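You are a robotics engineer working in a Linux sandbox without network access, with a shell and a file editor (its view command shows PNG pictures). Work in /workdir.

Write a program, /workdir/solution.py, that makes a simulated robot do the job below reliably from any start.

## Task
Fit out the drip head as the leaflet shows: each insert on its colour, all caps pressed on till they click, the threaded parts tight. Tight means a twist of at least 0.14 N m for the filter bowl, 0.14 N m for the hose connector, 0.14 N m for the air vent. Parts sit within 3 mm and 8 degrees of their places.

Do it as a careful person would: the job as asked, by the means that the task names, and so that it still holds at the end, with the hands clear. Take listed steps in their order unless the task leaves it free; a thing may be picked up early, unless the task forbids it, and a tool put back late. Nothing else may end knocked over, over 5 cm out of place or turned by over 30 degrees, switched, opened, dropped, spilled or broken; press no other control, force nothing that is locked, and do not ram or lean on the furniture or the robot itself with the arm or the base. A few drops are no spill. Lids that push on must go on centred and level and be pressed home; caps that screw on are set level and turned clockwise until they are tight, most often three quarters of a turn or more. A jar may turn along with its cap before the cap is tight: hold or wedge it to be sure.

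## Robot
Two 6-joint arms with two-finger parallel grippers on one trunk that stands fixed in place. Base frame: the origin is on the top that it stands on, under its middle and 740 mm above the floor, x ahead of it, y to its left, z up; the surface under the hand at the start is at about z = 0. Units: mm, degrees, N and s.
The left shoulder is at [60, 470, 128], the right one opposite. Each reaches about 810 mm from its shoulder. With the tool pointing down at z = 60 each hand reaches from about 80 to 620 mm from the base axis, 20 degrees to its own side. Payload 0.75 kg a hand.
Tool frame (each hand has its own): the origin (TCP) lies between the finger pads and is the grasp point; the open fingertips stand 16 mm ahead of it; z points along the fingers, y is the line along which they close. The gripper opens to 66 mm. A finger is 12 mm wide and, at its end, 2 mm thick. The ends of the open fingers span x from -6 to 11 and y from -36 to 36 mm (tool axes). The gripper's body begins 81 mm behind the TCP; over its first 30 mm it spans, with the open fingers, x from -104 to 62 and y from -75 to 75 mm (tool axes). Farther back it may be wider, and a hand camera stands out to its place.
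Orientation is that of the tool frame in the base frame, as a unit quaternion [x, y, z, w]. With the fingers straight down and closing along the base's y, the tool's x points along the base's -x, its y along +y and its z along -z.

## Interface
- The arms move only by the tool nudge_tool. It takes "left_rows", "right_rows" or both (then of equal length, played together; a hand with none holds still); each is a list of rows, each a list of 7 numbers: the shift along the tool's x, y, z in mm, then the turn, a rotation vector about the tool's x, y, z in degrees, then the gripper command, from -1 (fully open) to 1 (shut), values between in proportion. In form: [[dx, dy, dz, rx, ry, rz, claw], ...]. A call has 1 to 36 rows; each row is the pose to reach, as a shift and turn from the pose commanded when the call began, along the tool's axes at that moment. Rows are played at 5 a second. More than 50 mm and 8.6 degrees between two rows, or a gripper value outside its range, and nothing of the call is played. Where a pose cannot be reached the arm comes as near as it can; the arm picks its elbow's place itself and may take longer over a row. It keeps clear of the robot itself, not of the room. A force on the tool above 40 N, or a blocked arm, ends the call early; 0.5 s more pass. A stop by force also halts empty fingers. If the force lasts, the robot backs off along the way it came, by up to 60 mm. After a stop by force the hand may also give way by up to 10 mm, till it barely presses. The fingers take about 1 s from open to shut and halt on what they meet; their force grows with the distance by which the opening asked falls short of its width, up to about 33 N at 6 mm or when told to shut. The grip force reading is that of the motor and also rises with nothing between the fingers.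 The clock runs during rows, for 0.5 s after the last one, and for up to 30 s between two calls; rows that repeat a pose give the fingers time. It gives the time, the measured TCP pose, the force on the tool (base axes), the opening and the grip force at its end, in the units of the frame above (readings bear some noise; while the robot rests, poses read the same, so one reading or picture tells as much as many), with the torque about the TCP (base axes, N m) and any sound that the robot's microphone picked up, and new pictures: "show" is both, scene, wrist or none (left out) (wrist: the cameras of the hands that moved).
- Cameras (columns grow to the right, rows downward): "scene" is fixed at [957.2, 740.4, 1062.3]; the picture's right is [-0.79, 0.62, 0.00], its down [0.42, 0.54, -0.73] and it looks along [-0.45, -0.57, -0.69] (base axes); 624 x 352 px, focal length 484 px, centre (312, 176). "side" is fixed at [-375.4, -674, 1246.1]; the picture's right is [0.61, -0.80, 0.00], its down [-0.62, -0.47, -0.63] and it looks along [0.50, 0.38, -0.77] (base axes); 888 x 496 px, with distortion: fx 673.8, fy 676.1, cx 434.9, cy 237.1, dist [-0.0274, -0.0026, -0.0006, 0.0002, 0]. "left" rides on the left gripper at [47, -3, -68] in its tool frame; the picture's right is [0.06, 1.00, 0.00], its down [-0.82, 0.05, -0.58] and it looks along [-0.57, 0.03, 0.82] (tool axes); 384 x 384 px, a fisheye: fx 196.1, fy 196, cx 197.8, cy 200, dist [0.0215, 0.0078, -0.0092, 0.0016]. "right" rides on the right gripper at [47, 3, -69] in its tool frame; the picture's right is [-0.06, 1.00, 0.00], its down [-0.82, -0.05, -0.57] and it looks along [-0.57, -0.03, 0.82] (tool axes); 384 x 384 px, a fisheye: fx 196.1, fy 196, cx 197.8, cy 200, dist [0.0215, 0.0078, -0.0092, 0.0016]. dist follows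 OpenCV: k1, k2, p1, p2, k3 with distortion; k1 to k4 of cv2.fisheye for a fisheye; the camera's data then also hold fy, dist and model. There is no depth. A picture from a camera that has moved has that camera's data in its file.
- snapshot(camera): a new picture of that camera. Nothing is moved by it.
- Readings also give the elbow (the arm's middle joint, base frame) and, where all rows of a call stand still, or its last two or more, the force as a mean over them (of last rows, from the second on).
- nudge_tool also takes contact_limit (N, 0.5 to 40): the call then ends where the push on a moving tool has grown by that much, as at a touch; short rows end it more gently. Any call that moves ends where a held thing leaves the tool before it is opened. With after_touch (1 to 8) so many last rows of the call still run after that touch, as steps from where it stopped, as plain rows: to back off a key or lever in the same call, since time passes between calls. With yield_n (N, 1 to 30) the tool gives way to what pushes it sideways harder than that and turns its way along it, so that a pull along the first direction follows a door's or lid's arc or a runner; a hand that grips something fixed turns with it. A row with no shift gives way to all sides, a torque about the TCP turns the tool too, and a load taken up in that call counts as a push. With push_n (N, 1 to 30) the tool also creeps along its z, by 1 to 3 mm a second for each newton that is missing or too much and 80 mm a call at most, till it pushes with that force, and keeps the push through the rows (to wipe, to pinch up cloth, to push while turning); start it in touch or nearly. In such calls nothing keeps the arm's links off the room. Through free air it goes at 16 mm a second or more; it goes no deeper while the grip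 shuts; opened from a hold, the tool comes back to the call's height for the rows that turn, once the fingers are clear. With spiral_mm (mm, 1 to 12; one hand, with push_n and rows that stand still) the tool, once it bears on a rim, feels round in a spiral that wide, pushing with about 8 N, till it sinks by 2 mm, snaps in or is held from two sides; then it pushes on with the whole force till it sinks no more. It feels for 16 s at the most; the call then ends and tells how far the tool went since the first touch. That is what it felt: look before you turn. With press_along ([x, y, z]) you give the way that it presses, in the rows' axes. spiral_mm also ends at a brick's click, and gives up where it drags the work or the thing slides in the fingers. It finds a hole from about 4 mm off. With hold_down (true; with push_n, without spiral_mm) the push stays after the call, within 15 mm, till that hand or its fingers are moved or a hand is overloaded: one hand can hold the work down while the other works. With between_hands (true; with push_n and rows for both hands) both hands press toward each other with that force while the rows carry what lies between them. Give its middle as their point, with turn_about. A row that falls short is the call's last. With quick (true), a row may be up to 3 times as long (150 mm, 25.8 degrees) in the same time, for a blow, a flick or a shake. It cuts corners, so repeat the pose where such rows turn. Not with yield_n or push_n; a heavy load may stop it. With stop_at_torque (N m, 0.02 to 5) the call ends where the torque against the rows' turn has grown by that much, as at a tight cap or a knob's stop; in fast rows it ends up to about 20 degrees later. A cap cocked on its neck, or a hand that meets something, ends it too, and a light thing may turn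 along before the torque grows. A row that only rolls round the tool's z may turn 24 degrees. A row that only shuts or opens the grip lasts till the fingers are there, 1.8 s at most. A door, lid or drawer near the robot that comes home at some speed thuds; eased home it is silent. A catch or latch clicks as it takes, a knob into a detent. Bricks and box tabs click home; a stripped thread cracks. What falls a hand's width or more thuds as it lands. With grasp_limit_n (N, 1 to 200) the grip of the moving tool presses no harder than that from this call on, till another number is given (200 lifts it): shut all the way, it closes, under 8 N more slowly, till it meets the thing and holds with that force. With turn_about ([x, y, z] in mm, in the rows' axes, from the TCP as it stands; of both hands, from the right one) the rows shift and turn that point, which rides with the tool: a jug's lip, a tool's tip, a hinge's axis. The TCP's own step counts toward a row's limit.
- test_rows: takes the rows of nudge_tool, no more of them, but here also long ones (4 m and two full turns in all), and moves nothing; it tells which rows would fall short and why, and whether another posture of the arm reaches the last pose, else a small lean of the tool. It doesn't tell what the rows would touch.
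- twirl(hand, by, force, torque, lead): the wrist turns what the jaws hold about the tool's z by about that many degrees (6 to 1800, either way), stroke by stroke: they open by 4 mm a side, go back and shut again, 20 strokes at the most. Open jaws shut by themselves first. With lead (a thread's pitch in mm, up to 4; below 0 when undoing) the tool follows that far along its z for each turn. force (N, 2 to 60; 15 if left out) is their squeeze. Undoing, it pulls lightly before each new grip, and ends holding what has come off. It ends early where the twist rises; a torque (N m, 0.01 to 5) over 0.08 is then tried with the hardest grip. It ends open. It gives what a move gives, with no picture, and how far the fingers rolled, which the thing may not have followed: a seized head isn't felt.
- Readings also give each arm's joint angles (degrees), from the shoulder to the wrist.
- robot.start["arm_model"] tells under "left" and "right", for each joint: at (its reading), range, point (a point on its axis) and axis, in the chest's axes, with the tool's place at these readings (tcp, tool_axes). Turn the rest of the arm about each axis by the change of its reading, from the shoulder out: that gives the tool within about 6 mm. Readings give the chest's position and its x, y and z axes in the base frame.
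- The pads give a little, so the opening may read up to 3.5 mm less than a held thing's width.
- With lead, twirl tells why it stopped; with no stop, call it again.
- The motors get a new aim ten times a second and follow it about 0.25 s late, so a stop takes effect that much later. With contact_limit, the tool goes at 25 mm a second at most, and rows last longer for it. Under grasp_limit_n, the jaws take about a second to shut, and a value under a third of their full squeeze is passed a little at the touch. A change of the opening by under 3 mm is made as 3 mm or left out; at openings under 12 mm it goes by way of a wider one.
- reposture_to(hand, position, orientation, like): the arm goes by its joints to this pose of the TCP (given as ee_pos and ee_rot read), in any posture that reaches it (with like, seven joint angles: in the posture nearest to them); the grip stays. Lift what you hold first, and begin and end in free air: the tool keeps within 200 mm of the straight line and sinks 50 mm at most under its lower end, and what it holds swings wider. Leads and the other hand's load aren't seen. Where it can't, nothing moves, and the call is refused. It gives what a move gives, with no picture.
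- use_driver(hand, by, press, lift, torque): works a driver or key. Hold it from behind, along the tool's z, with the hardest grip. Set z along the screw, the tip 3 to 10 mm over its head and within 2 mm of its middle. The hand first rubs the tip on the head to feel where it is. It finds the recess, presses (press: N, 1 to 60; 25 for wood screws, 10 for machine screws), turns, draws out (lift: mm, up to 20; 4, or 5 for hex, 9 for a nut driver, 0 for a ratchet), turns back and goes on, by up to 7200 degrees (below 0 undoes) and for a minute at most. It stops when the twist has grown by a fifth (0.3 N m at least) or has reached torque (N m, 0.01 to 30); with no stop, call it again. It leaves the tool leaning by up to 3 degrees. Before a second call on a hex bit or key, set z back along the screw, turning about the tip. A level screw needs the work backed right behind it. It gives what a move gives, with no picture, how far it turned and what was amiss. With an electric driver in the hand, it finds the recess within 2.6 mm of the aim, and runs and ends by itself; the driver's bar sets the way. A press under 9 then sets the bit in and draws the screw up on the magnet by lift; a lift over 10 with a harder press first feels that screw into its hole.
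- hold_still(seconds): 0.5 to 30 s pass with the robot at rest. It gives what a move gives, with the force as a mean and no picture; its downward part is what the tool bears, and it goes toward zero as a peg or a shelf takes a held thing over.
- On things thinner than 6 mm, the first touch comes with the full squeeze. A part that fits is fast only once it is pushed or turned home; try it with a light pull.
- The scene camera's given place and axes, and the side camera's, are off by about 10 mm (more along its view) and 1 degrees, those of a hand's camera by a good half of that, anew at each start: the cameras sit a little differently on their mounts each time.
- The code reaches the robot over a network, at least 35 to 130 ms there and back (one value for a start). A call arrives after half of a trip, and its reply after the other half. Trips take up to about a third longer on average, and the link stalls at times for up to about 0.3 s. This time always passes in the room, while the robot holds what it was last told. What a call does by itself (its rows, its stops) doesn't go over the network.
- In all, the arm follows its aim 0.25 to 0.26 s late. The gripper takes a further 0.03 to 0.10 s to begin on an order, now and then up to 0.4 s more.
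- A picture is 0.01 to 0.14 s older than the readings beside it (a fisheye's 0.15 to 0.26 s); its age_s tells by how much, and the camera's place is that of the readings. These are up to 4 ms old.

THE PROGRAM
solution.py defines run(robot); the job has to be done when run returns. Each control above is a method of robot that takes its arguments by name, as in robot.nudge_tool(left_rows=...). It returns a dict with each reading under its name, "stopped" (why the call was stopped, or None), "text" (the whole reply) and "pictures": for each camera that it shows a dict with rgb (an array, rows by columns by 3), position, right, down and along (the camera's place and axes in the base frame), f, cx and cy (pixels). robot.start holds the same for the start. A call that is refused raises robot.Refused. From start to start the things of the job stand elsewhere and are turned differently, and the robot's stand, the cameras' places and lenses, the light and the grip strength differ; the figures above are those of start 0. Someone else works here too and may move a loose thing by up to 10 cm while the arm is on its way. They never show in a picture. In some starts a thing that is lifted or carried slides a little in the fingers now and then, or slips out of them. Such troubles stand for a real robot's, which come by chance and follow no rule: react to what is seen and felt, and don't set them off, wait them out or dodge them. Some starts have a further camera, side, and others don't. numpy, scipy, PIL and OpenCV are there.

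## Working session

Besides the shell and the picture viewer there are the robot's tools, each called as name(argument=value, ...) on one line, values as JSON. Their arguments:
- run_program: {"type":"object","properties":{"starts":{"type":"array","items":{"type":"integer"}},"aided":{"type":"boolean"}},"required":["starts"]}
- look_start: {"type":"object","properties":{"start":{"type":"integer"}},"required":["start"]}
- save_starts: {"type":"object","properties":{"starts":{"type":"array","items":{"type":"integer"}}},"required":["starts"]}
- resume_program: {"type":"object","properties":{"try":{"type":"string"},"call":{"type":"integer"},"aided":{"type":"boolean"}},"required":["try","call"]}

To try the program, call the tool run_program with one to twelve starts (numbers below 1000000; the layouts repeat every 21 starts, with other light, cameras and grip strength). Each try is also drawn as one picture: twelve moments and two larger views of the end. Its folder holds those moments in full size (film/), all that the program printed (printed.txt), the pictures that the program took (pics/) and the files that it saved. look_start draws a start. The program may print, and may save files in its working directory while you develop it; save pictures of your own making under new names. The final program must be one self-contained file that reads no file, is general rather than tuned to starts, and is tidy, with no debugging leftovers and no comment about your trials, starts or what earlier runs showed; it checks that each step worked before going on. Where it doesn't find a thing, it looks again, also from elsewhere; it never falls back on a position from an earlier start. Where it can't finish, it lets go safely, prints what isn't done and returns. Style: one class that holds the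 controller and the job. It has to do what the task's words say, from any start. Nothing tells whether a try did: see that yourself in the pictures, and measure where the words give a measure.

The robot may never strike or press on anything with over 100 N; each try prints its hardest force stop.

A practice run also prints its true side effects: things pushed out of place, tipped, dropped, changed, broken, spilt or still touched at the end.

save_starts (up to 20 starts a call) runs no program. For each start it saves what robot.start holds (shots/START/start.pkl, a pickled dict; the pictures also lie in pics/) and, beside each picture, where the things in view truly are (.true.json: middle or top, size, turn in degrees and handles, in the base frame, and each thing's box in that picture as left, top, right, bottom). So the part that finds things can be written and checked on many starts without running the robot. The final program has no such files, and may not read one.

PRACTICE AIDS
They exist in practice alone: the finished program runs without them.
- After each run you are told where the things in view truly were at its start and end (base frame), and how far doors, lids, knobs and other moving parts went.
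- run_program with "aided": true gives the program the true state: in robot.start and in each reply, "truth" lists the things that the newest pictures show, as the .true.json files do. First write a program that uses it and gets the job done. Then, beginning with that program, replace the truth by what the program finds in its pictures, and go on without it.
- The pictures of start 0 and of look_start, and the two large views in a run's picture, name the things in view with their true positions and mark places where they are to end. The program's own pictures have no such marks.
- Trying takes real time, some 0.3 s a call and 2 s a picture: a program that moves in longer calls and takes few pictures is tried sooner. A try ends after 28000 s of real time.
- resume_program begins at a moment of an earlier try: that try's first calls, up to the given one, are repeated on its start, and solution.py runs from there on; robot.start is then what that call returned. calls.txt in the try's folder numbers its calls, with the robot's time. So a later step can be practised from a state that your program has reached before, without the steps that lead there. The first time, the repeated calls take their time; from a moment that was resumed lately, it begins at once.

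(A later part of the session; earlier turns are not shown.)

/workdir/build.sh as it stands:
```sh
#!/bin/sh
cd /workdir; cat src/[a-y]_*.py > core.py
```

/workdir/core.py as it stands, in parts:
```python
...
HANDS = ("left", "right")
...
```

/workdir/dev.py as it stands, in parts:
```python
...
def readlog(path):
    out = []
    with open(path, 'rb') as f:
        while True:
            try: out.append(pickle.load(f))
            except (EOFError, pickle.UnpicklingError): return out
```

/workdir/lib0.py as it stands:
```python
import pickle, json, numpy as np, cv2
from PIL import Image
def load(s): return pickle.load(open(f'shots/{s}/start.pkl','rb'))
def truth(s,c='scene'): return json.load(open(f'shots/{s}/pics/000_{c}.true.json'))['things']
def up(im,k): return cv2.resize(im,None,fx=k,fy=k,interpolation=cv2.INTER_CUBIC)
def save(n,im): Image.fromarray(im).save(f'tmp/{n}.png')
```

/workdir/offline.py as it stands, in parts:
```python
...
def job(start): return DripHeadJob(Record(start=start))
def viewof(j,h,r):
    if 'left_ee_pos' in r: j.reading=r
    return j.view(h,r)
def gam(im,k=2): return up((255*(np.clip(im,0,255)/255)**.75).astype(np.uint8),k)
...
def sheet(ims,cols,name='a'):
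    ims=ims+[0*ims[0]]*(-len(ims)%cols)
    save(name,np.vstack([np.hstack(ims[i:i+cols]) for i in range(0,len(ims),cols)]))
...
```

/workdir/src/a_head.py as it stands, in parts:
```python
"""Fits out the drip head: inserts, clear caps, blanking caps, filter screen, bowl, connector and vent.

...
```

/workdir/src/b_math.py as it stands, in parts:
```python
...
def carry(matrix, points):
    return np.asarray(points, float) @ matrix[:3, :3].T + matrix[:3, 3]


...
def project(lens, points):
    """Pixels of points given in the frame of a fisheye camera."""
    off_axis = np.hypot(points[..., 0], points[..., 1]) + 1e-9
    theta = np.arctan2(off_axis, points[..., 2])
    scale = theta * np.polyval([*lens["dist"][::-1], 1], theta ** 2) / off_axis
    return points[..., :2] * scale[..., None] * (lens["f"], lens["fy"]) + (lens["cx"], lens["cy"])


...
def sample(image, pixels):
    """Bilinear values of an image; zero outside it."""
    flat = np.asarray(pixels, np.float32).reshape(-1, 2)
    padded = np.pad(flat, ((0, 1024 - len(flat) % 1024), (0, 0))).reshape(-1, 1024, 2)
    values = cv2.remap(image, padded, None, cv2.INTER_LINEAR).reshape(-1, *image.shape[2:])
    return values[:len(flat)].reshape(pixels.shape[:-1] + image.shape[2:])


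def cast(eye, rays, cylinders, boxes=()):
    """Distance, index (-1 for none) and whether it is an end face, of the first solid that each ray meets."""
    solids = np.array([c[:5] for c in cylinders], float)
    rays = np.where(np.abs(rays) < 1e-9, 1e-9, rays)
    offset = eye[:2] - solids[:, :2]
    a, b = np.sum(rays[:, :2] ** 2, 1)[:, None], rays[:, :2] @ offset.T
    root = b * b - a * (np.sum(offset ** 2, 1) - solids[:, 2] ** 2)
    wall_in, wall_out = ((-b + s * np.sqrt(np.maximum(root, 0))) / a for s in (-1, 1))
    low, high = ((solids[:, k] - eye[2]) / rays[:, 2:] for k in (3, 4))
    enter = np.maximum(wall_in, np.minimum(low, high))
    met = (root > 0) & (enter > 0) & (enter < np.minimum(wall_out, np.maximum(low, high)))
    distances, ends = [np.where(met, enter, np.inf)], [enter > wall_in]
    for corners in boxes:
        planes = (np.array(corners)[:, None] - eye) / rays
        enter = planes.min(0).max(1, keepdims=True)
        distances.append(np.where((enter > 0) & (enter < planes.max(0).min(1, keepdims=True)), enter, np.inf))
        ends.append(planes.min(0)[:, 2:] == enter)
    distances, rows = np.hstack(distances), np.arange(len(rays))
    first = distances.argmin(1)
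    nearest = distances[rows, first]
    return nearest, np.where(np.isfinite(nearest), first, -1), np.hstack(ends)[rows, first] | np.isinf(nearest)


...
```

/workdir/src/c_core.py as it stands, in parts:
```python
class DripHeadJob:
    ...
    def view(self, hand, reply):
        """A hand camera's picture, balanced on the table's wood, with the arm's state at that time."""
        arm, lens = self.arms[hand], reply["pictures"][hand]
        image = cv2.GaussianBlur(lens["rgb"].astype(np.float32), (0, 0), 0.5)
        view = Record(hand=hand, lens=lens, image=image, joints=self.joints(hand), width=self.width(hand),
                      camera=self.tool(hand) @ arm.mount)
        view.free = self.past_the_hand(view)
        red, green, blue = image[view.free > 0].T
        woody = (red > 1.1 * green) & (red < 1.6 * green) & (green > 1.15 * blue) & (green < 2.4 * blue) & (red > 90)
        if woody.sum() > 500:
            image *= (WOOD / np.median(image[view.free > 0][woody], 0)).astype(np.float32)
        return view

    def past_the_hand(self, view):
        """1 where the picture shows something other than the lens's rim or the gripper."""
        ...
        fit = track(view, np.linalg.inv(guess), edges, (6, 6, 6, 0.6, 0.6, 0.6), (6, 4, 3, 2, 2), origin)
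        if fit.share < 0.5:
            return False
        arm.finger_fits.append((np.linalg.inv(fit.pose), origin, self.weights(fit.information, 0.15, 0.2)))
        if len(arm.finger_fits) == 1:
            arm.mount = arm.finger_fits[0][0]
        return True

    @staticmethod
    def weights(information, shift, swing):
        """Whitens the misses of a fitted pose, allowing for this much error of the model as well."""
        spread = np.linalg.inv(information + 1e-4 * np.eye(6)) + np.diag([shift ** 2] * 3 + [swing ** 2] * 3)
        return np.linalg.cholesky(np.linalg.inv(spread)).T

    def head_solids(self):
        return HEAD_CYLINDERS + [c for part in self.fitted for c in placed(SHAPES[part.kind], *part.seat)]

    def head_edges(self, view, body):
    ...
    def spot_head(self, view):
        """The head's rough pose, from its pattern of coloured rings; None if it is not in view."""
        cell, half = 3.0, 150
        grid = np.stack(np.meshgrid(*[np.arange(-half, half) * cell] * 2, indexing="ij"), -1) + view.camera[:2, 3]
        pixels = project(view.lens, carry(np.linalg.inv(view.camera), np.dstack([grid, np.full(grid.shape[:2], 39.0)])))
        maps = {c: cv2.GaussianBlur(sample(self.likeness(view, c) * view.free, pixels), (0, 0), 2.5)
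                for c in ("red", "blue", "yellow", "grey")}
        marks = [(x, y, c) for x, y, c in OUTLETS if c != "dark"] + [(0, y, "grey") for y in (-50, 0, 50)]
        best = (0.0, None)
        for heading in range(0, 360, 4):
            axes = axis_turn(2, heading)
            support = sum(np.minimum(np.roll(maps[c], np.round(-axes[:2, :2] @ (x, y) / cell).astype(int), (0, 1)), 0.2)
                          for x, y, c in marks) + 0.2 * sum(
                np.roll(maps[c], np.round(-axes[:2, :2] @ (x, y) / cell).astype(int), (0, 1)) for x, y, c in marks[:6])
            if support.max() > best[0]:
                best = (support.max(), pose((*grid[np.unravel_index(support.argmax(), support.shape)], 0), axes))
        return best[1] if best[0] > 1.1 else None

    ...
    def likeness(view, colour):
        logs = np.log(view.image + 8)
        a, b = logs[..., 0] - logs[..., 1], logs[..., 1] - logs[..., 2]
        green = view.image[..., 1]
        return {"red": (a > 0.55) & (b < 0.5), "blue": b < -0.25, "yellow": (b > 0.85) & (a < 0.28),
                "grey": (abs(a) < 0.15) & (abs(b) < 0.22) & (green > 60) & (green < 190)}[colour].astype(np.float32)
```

```bash
cd /workdir && cat >> offline.py <<'E'
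import glob
def restore(run,n=None):
    L=readlog(f'runs/{run}/log.pkl'); j=job(L[0][2])
    f=sorted(glob.glob(f'runs/{run}/state_*.pkl'),key=lambda s:int(s.split('_')[-1][:-4]))
    d=pickle.load(open(f[-1] if n is None else f'runs/{run}/state_{n}.pkl','rb'))
    for k in ('head','sightings'): setattr(j,k,d[k])
    for h in HANDS: j.arms[h].__dict__.update({k:v for k,v in d['arms'][h].__dict__.items() if k in('offsets','mount','finger_fits')})
    return j,L
def views(j,L,tag=None,ns=None):
    out=[]
    for l in L[1:]:
        if (tag is None or l[3]==tag) and (ns is None or l[4]['n'] in ns) and l[2].get('pictures'):
            for h in l[2]['pictures']:
                if h in HANDS: v=viewof(j,h,l[2]); v.n=l[4]['n']; v.truth=l[2].get('truth'); out.append(v)
    return out
def pix(v,P): return project(v.lens,carry(np.linalg.inv(v.camera),P))
E
python3 -c "
from offline import *
j,L=restore('007_start11'); V=views(j,L,'survey'); ims=[]
for v in V:
    im=gam(v.image,1); cv2.putText(im,str(v.n),(4,18),0,.6,(255,255,255),2); ims.append(im)
sheet(ims[:20],5)"
```

```text
(no output)
```

View /workdir/tmp/a.png

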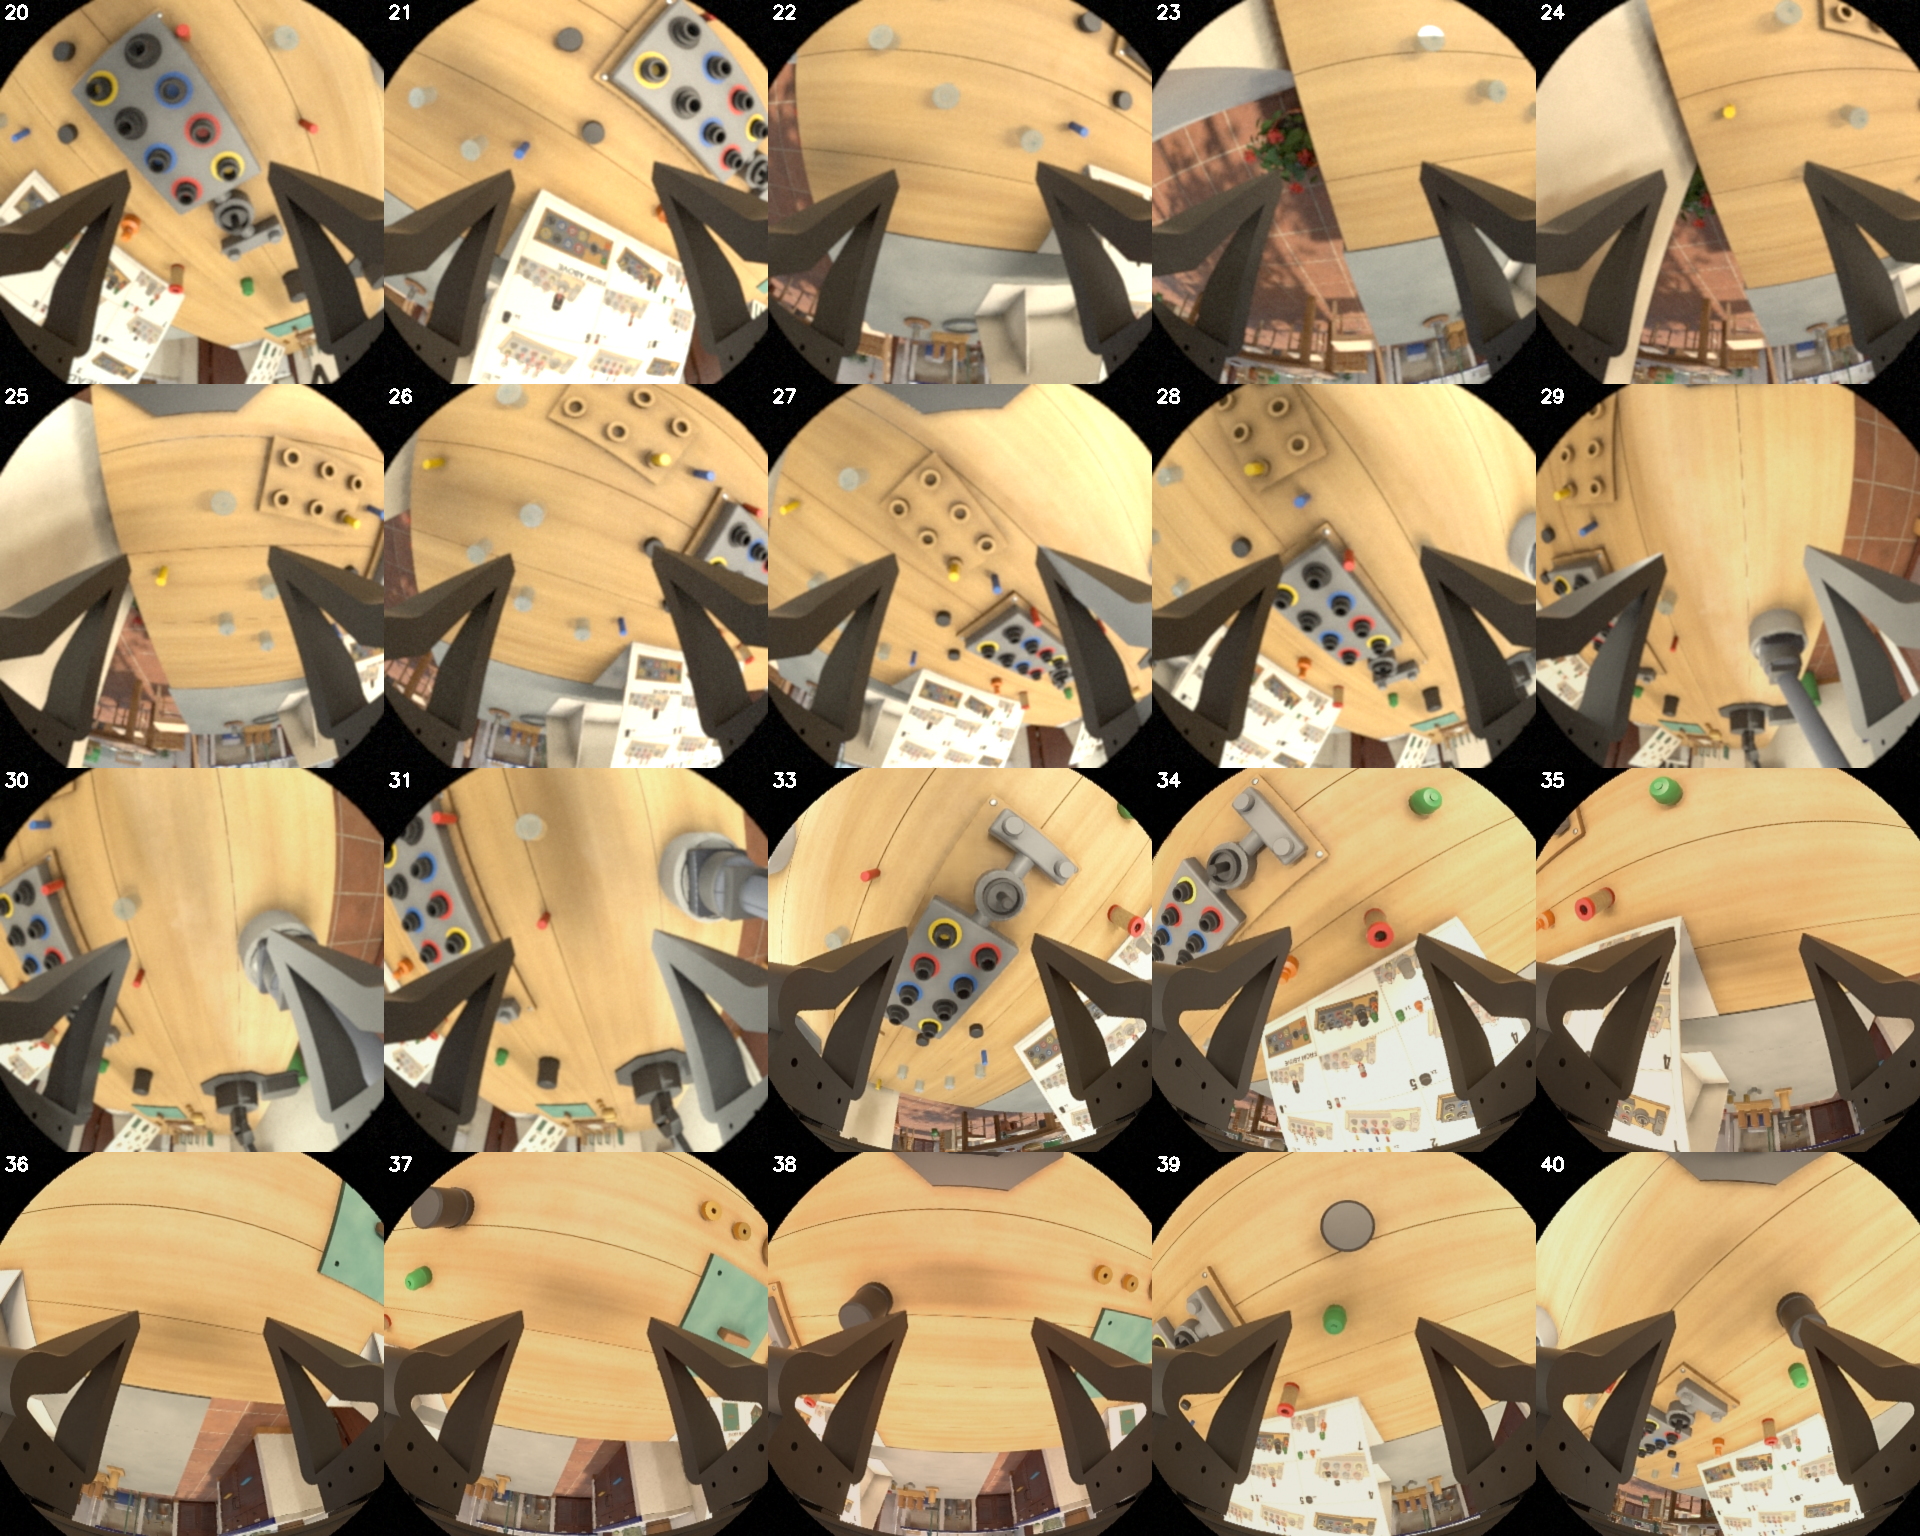

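```bash
cd /workdir && cat > t11.py <<'E'
from offline import *
import sys
cell=2.0
X,Y=np.meshgrid(np.arange(780,-180,-cell),np.arange(700,-800,-cell),indexing='ij'); G=np.dstack([X,Y,0*X])
ims=[]
for run in sys.argv[1:]:
    j,L=restore(run); V=views(j,L,'survey')+views(j,L,'cal'); acc=np.zeros(G.shape); W=np.zeros(X.shape)
    for v in V:
        px=pix(v,G); d=G-v.camera[:3,3]; w=sample(v.free,px)*(d[...,2]**2/np.sum(d*d,-1))**12
        acc+=w[...,None]*sample(v.image,px); W+=w
    im=(acc/(W[...,None]+1e-30)).clip(0,255).astype(np.uint8)
    for x in range(-100,800,100): cv2.line(im,(0,int((780-x)/cell)),(12,int((780-x)/cell)),(0,255,0)); cv2.putText(im,str(x),(14,int((780-x)/cell)+4),0,.35,(0,255,0))
    for y in range(-700,700,100): cv2.line(im,(int((700-y)/cell),0),(int((700-y)/cell),12),(0,255,0)); cv2.putText(im,str(y),(int((700-y)/cell)-12,24),0,.35,(0,255,0))
    cv2.putText(im,run,(60,470),0,.6,(255,255,255),2); ims.append(im)
sheet(ims,2)
E
python3 t11.py 007_start0 007_start6 007_start10 007_start11 007_start15 007_start20
```

```text
(no output)
```

View /workdir/tmp/a.png

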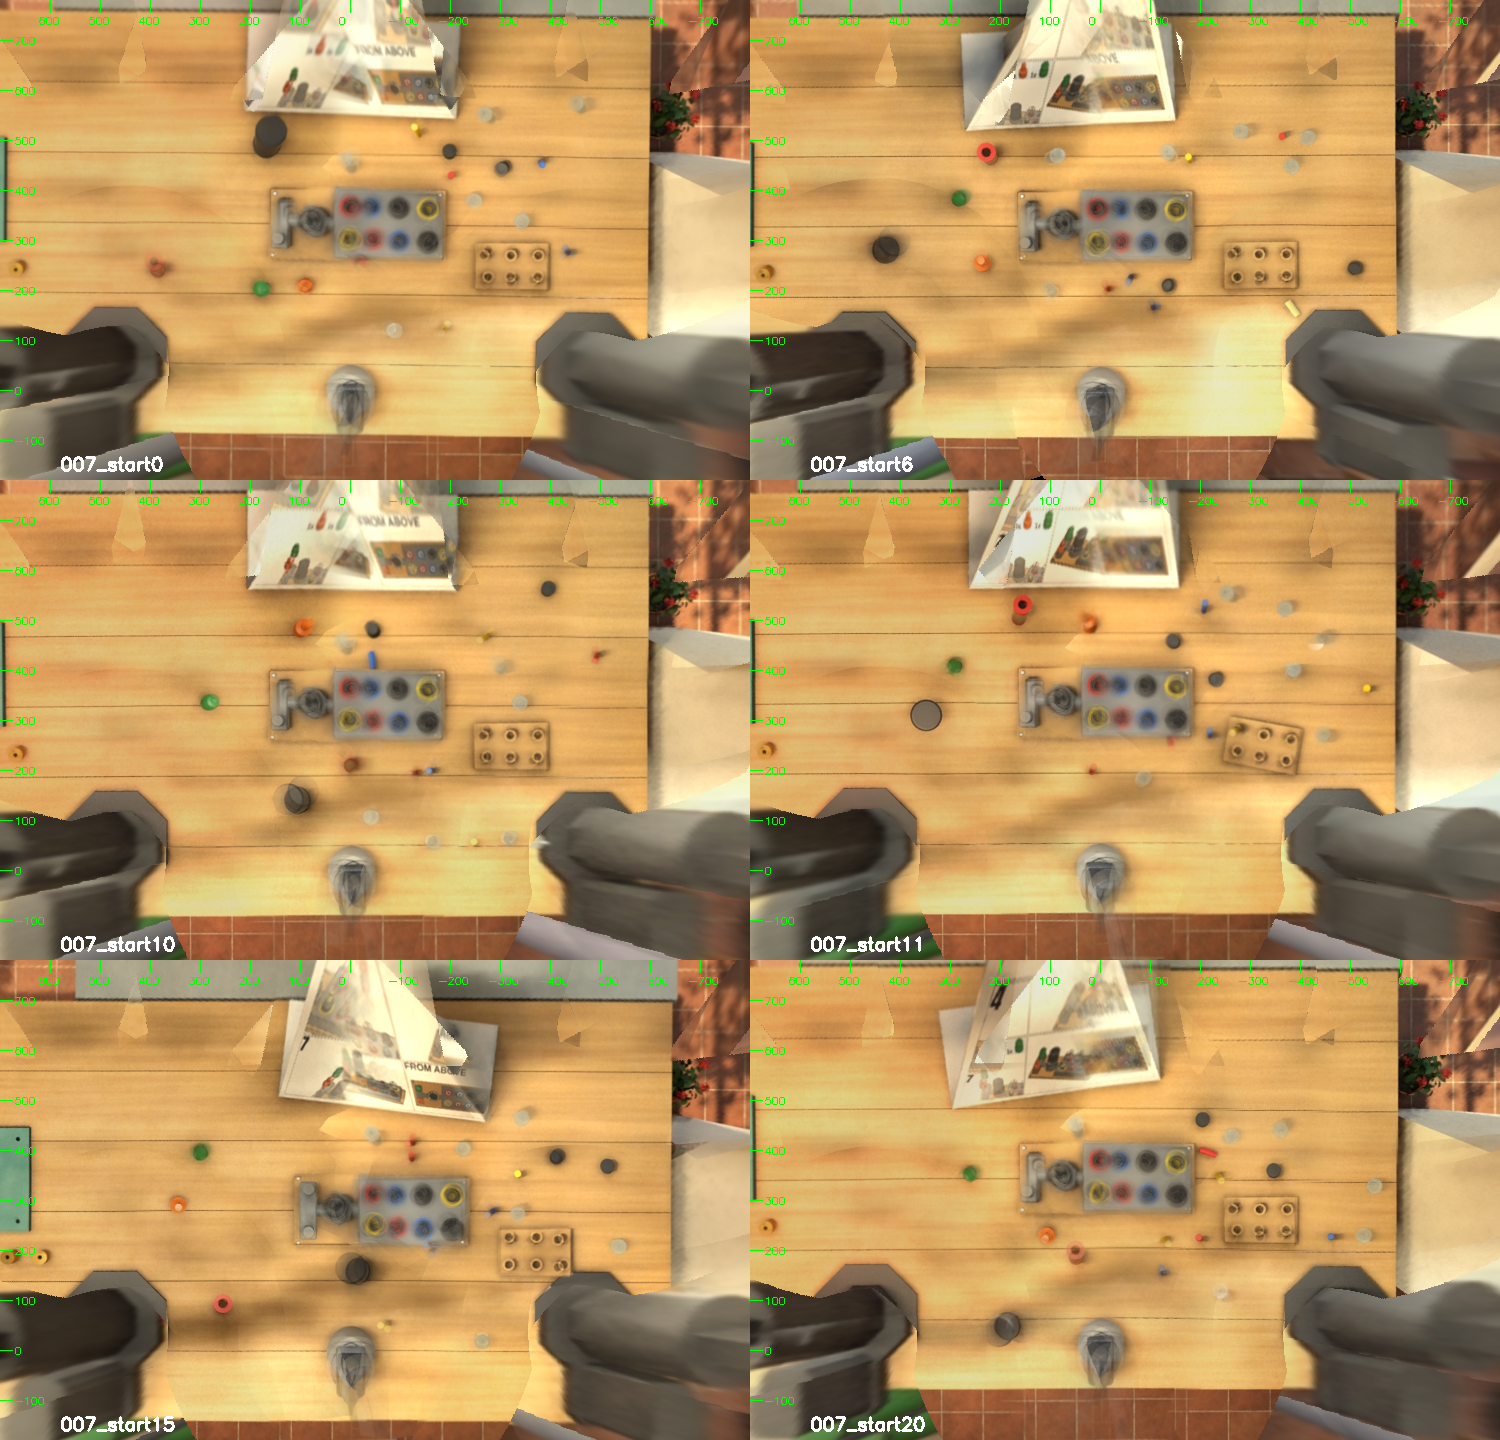

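```bash
cd /workdir && cat > t12.py <<'E'
from offline import *
j,L=restore('007_start11'); V=views(j,L,'survey')+views(j,L,'cal')
res=[]
for lean in range(8,36,2):
    Y,S=np.meshgrid(np.arange(240,-140,-2.),np.arange(150,20,-2.)); G=np.dstack([563+S*np.sin(np.radians(lean)),Y,S*np.cos(np.radians(lean))])
    I=[];W=[]
    for v in V:
        px=pix(v,G); I.append(sample(v.image[...,2],px)); W.append((sample(v.free,px)>.99)*(np.linalg.norm(G-v.camera[:3,3],axis=-1)<420))
    I=np.array(I);W=np.array(W); m=(I*W).sum(0)/(W.sum(0)+1e-9); res.append((lean,round(np.sqrt((W*(I-m)**2).sum()/W.sum()),1)))
print(res)
lean=min(res,key=lambda r:r[1])[0]
Y,S=np.meshgrid(np.arange(300,-200,-1.),np.arange(400,-20,-1.)); G=np.dstack([563+S*np.sin(np.radians(lean)),Y,S*np.cos(np.radians(lean))])
ims=[gam(sample(v.image,pix(v,G)),1) for v in V if v.n in (21,34)]
j,L=restore('007_start11')
X,Z=np.meshgrid(np.arange(600,-400,-2.),np.arange(420,-420,-2.)); G=np.dstack([X,0*X-595,Z])
ims+=[gam(sample(v.image,pix(v,G)),1) for v in V if v.n in (23,24,25,22)]
sheet(ims,3)
E
python3 t12.py
```

```text
[(8, np.float64(38.9)), (10, np.float64(37.3)), (12, np.float64(35.6)), (14, np.float64(33.9)), (16, np.float64(32.0)), (18, np.float64(30.0)), (20, np.float64(27.9)), (22, np.float64(25.6)), (24, np.float64(23.2)), (26, np.float64(21.0)), (28, np.float64(20.0)), (30, np.float64(21.2)), (32, np.float64(23.5)), (34, np.float64(25.7))]
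```

View /workdir/tmp/a.png

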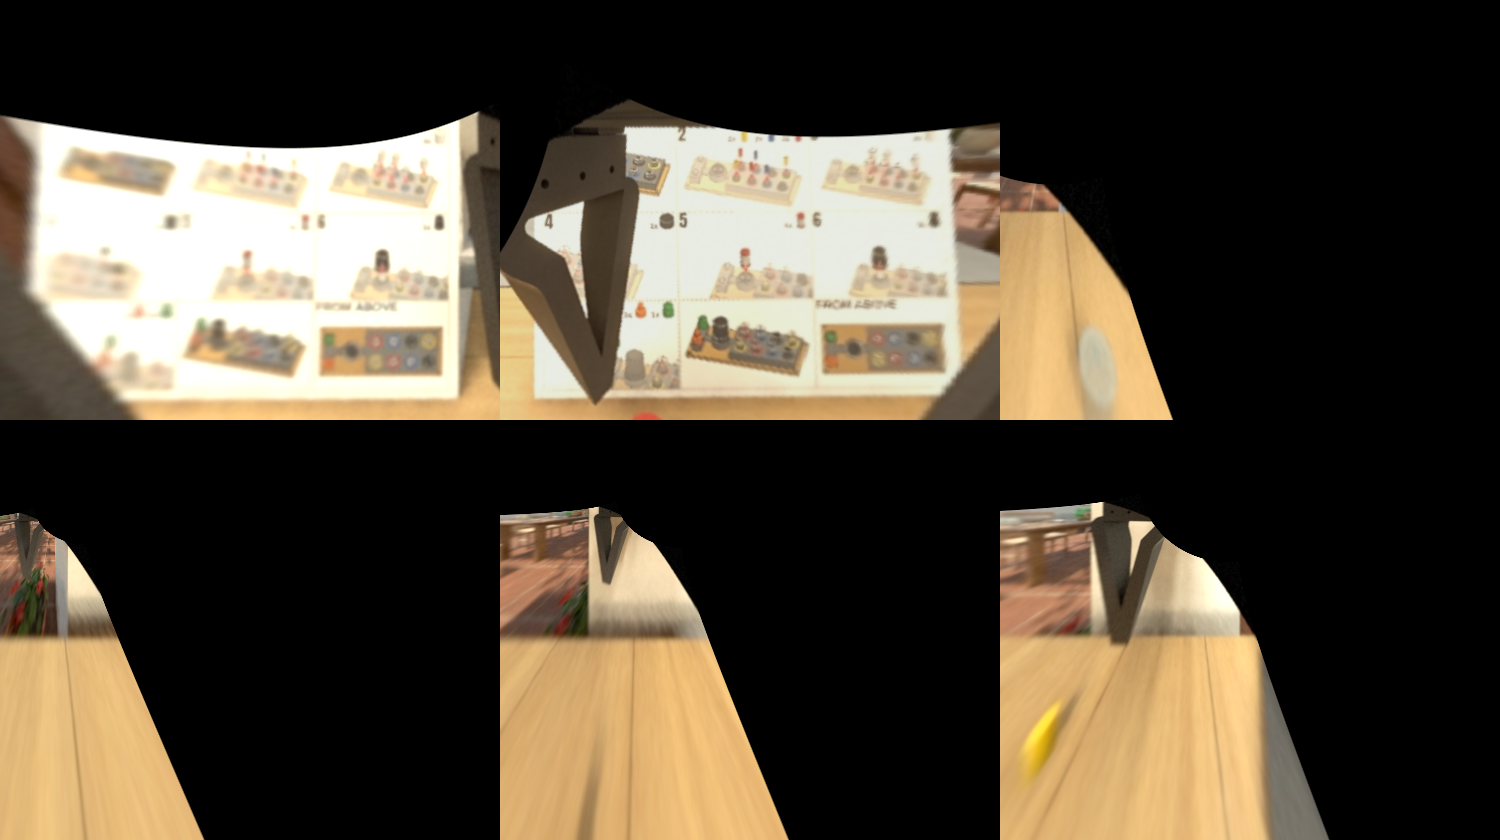

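```bash
cd /workdir
cat > t13.py <<'E'
from offline import *
runs=[f'007_start{s}' for s in (0,6,9,10,11,15,19,20)]
D={}
rng=np.random.default_rng(0)
for run in runs:
    j,L=restore(run); T=L[0][2]['truth']
    for v in views(j,L,'survey'):
        eye=v.camera[:3,3]
        for t in T:
            c=np.array(t['centre']); 
            if np.linalg.norm(c-eye)>380: continue
            top=c*(1,1,0)+(0,0,t['foot_top_z'][1]-(8 if 'clear' in t['name'] else 0))
            for nm,p in (('top',top),('mid',c)):
                px=pix(v,p[None])
                if sample(v.free,px)[0]>.99: D.setdefault(t['name'],[]).append(sample(v.image,px)[0])
        P=np.c_[rng.uniform(-50,500,300),rng.uniform(-560,500,300),np.zeros(300)]
        hp=carry(np.linalg.inv(j.head),P)
        ok=(np.min([np.hypot(*(P[:,:2]-t['centre'][:2]).T) for t in T],0)>55)&~((abs(hp[:,0])<110)&(hp[:,1]>-150)&(hp[:,1]<270))&(np.hypot(P[:,0],P[:,1])>130)&(np.hypot(P[:,0]-60,abs(P[:,1])-470)>130)&(np.linalg.norm(P-eye,axis=1)<350)&(P[:,0]<450)
        px=pix(v,P[ok]); D.setdefault('wood',[]).extend(sample(v.image,px)[sample(v.free,px)>.99])
cols={'wood':(200,150,90),'red':(255,0,0),'blue':(0,0,255),'yellow':(200,200,0),'clear':(0,200,200),'blank':(0,0,0),'filter bowl':(150,0,150),'filter screen':(0,150,0)}
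ims=[np.full((800,800,3),255,np.uint8) for _ in range(2)]
for im in ims:
    for g in np.arange(-1,2,.25): cv2.line(im,(int(200+g*400),0),(int(200+g*400),800),(220,)*3); cv2.putText(im,f'{g}',(int(200+g*400),795),0,.4,(0,0,0))
for g in np.arange(-1,2,.25): cv2.line(ims[0],(0,int(520-g*300)),(800,int(520-g*300)),(220,)*3); cv2.putText(ims[0],f'{g}',(0,int(520-g*300)),0,.4,(0,0,0))
for g in range(0,260,50): cv2.line(ims[1],(0,790-3*g),(800,790-3*g),(220,)*3); cv2.putText(ims[1],f'{g}',(0,790-3*g),0,.4,(0,0,0))
for k,c in cols.items():
    X=np.vstack([np.array(x) for n,x in D.items() if n.startswith(k)]); l=np.log(X+8); a,b=l[:,0]-l[:,1],l[:,1]-l[:,2]
    for x,y,g in zip(a,b,X[:,1]):
        cv2.circle(ims[0],(int(200+x*400),int(520-y*300)),1 if k=='wood' else 2,c,-1); cv2.circle(ims[1],(int(200+y*400),int(790-3*g)),1 if k=='wood' else 2,c,-1)
sheet(ims,2)
E
python3 t13.py
```

```text
(no output)
```

View /workdir/tmp/a.png

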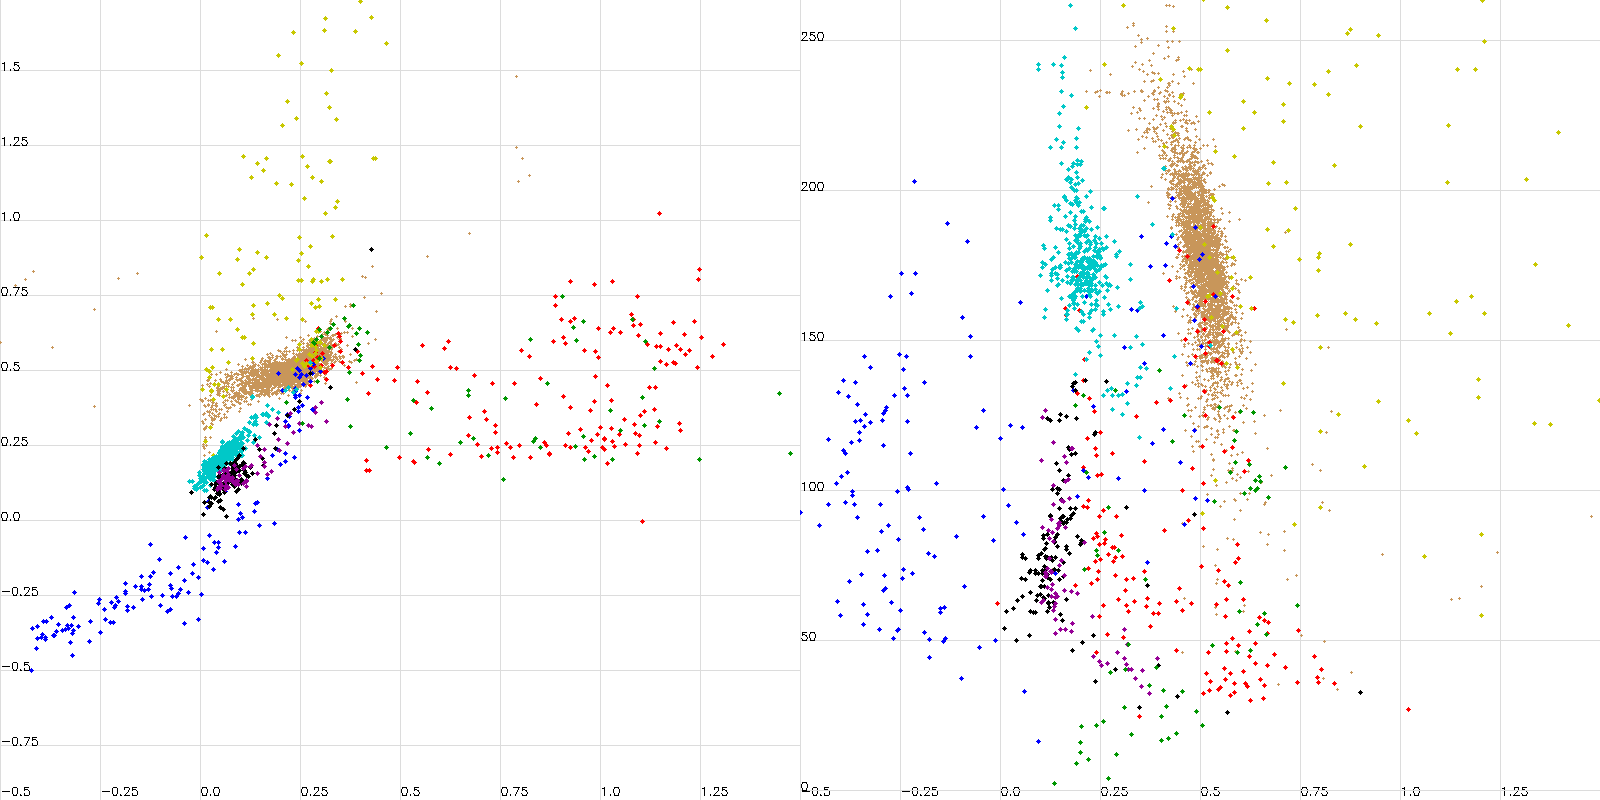

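```bash
cd /workdir && cat > /tmp/patch.py <<'E'
s=open('/workdir/src/c_core.py').read()
i=s.index("    @staticmethod\n    def likeness")
s=s[:i].rstrip()+"\n"
s=s.replace('''cv2.GaussianBlur(sample(self.likeness(view, c) * view.free, pixels), (0, 0), 2.5)
                for c in ("red", "blue", "yellow", "grey")}''','''cv2.GaussianBlur(sample(view.tints[c] * view.free, pixels), (0, 0), 2.5)
                for c in ("red", "blue", "yellow", "grey")}''')
s=s.replace('''0)).astype(np.float32)
        return view
''','''0)).astype(np.float32)
        view.tints = tints(image)
        return view
''')
open('/workdir/src/c_core.py','w').write(s)
s=open('/workdir/src/b_math.py').read()
s=s.replace('''def cast(eye''','''def tints(image):
    """Masks of the colours that matter, in a picture balanced on the table's wood."""
    logs = np.log(image + 8)
    warm, golden, light = logs[..., 0] - logs[..., 1], logs[..., 1] - logs[..., 2], image[..., 1]
    excess = golden - np.interp(light, (60, 170, 210, 250), (0.58, 0.51, 0.45, 0.36))
    found = {"red": (warm > 0.5) & (golden < 0.85 * warm + 0.05),
             "orange": (warm > 0.42) & (golden >= 0.85 * warm + 0.05) & (excess > 0.2),
             "yellow": (warm > -0.1) & (warm < 0.42) & (excess > 0.17 + np.maximum(warm - 0.25, 0)) & (light > 70),
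             "green": (warm < -0.12) & (golden > 0.22),
             "blue": (golden < -0.08) & (warm < 0.1)}
    plain = ~np.any(list(found.values()), 0)
    found["grey"] = plain & ((excess < -0.16) | (light < 50))
    found["wood"] = plain & ~found["grey"]
    return found


def cast(eye''')
s+='''

def outline(view, body, shape):
    """The pixels round a part that has this pose in the base frame."""
    around = np.linspace(0, 2 * np.pi, 16, endpoint=False)
    rims = np.vstack([np.c_[r * np.cos(around), r * np.sin(around), z + 0 * around] for r, *ends, _ in shape for z in ends])
    return hull(view, carry(body, rims))


def hull(view, points):
    return cv2.convexHull(project(view.lens, carry(np.linalg.inv(view.camera), points)).astype(np.float32))[:, 0]


def paint(mask, corners):
    cv2.fillConvexPoly(mask, np.round(corners * 8).astype(np.int32), 1, shift=3)
    return mask


def grown(mask, pixels):
    return cv2.dilate(mask.astype(np.uint8), cv2.getStructuringElement(cv2.MORPH_ELLIPSE, (2 * pixels + 1,) * 2)) > 0
'''
open('/workdir/src/b_math.py','w').write(s)
E
python3 /tmp/patch.py; ./build.sh; cat > t14.py <<'E'
from offline import *
import sys
C={'red':(255,0,0),'orange':(255,140,0),'yellow':(255,255,0),'green':(0,255,0),'blue':(0,0,255),'grey':(160,160,160),'wood':(70,45,20)}
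ims=[]
for run,ns in (('007_start11',(20,28,34)),('007_start6',(27,29,30)),('007_start10',(21,27,29)),('007_start20',(21,28,30))):
    j,L=restore(run)
    for v in views(j,L,ns=ns):
        o=np.zeros((384,384,3),np.uint8)
        for k,c in C.items(): o[v.tints[k]&(v.free>0)]=c
        ims+=[v.image.clip(0,255).astype(np.uint8)[:300,30:350],o[:300,30:350]]
sheet(ims,6)
E
python3 t14.py
```

```text
(no output)
```

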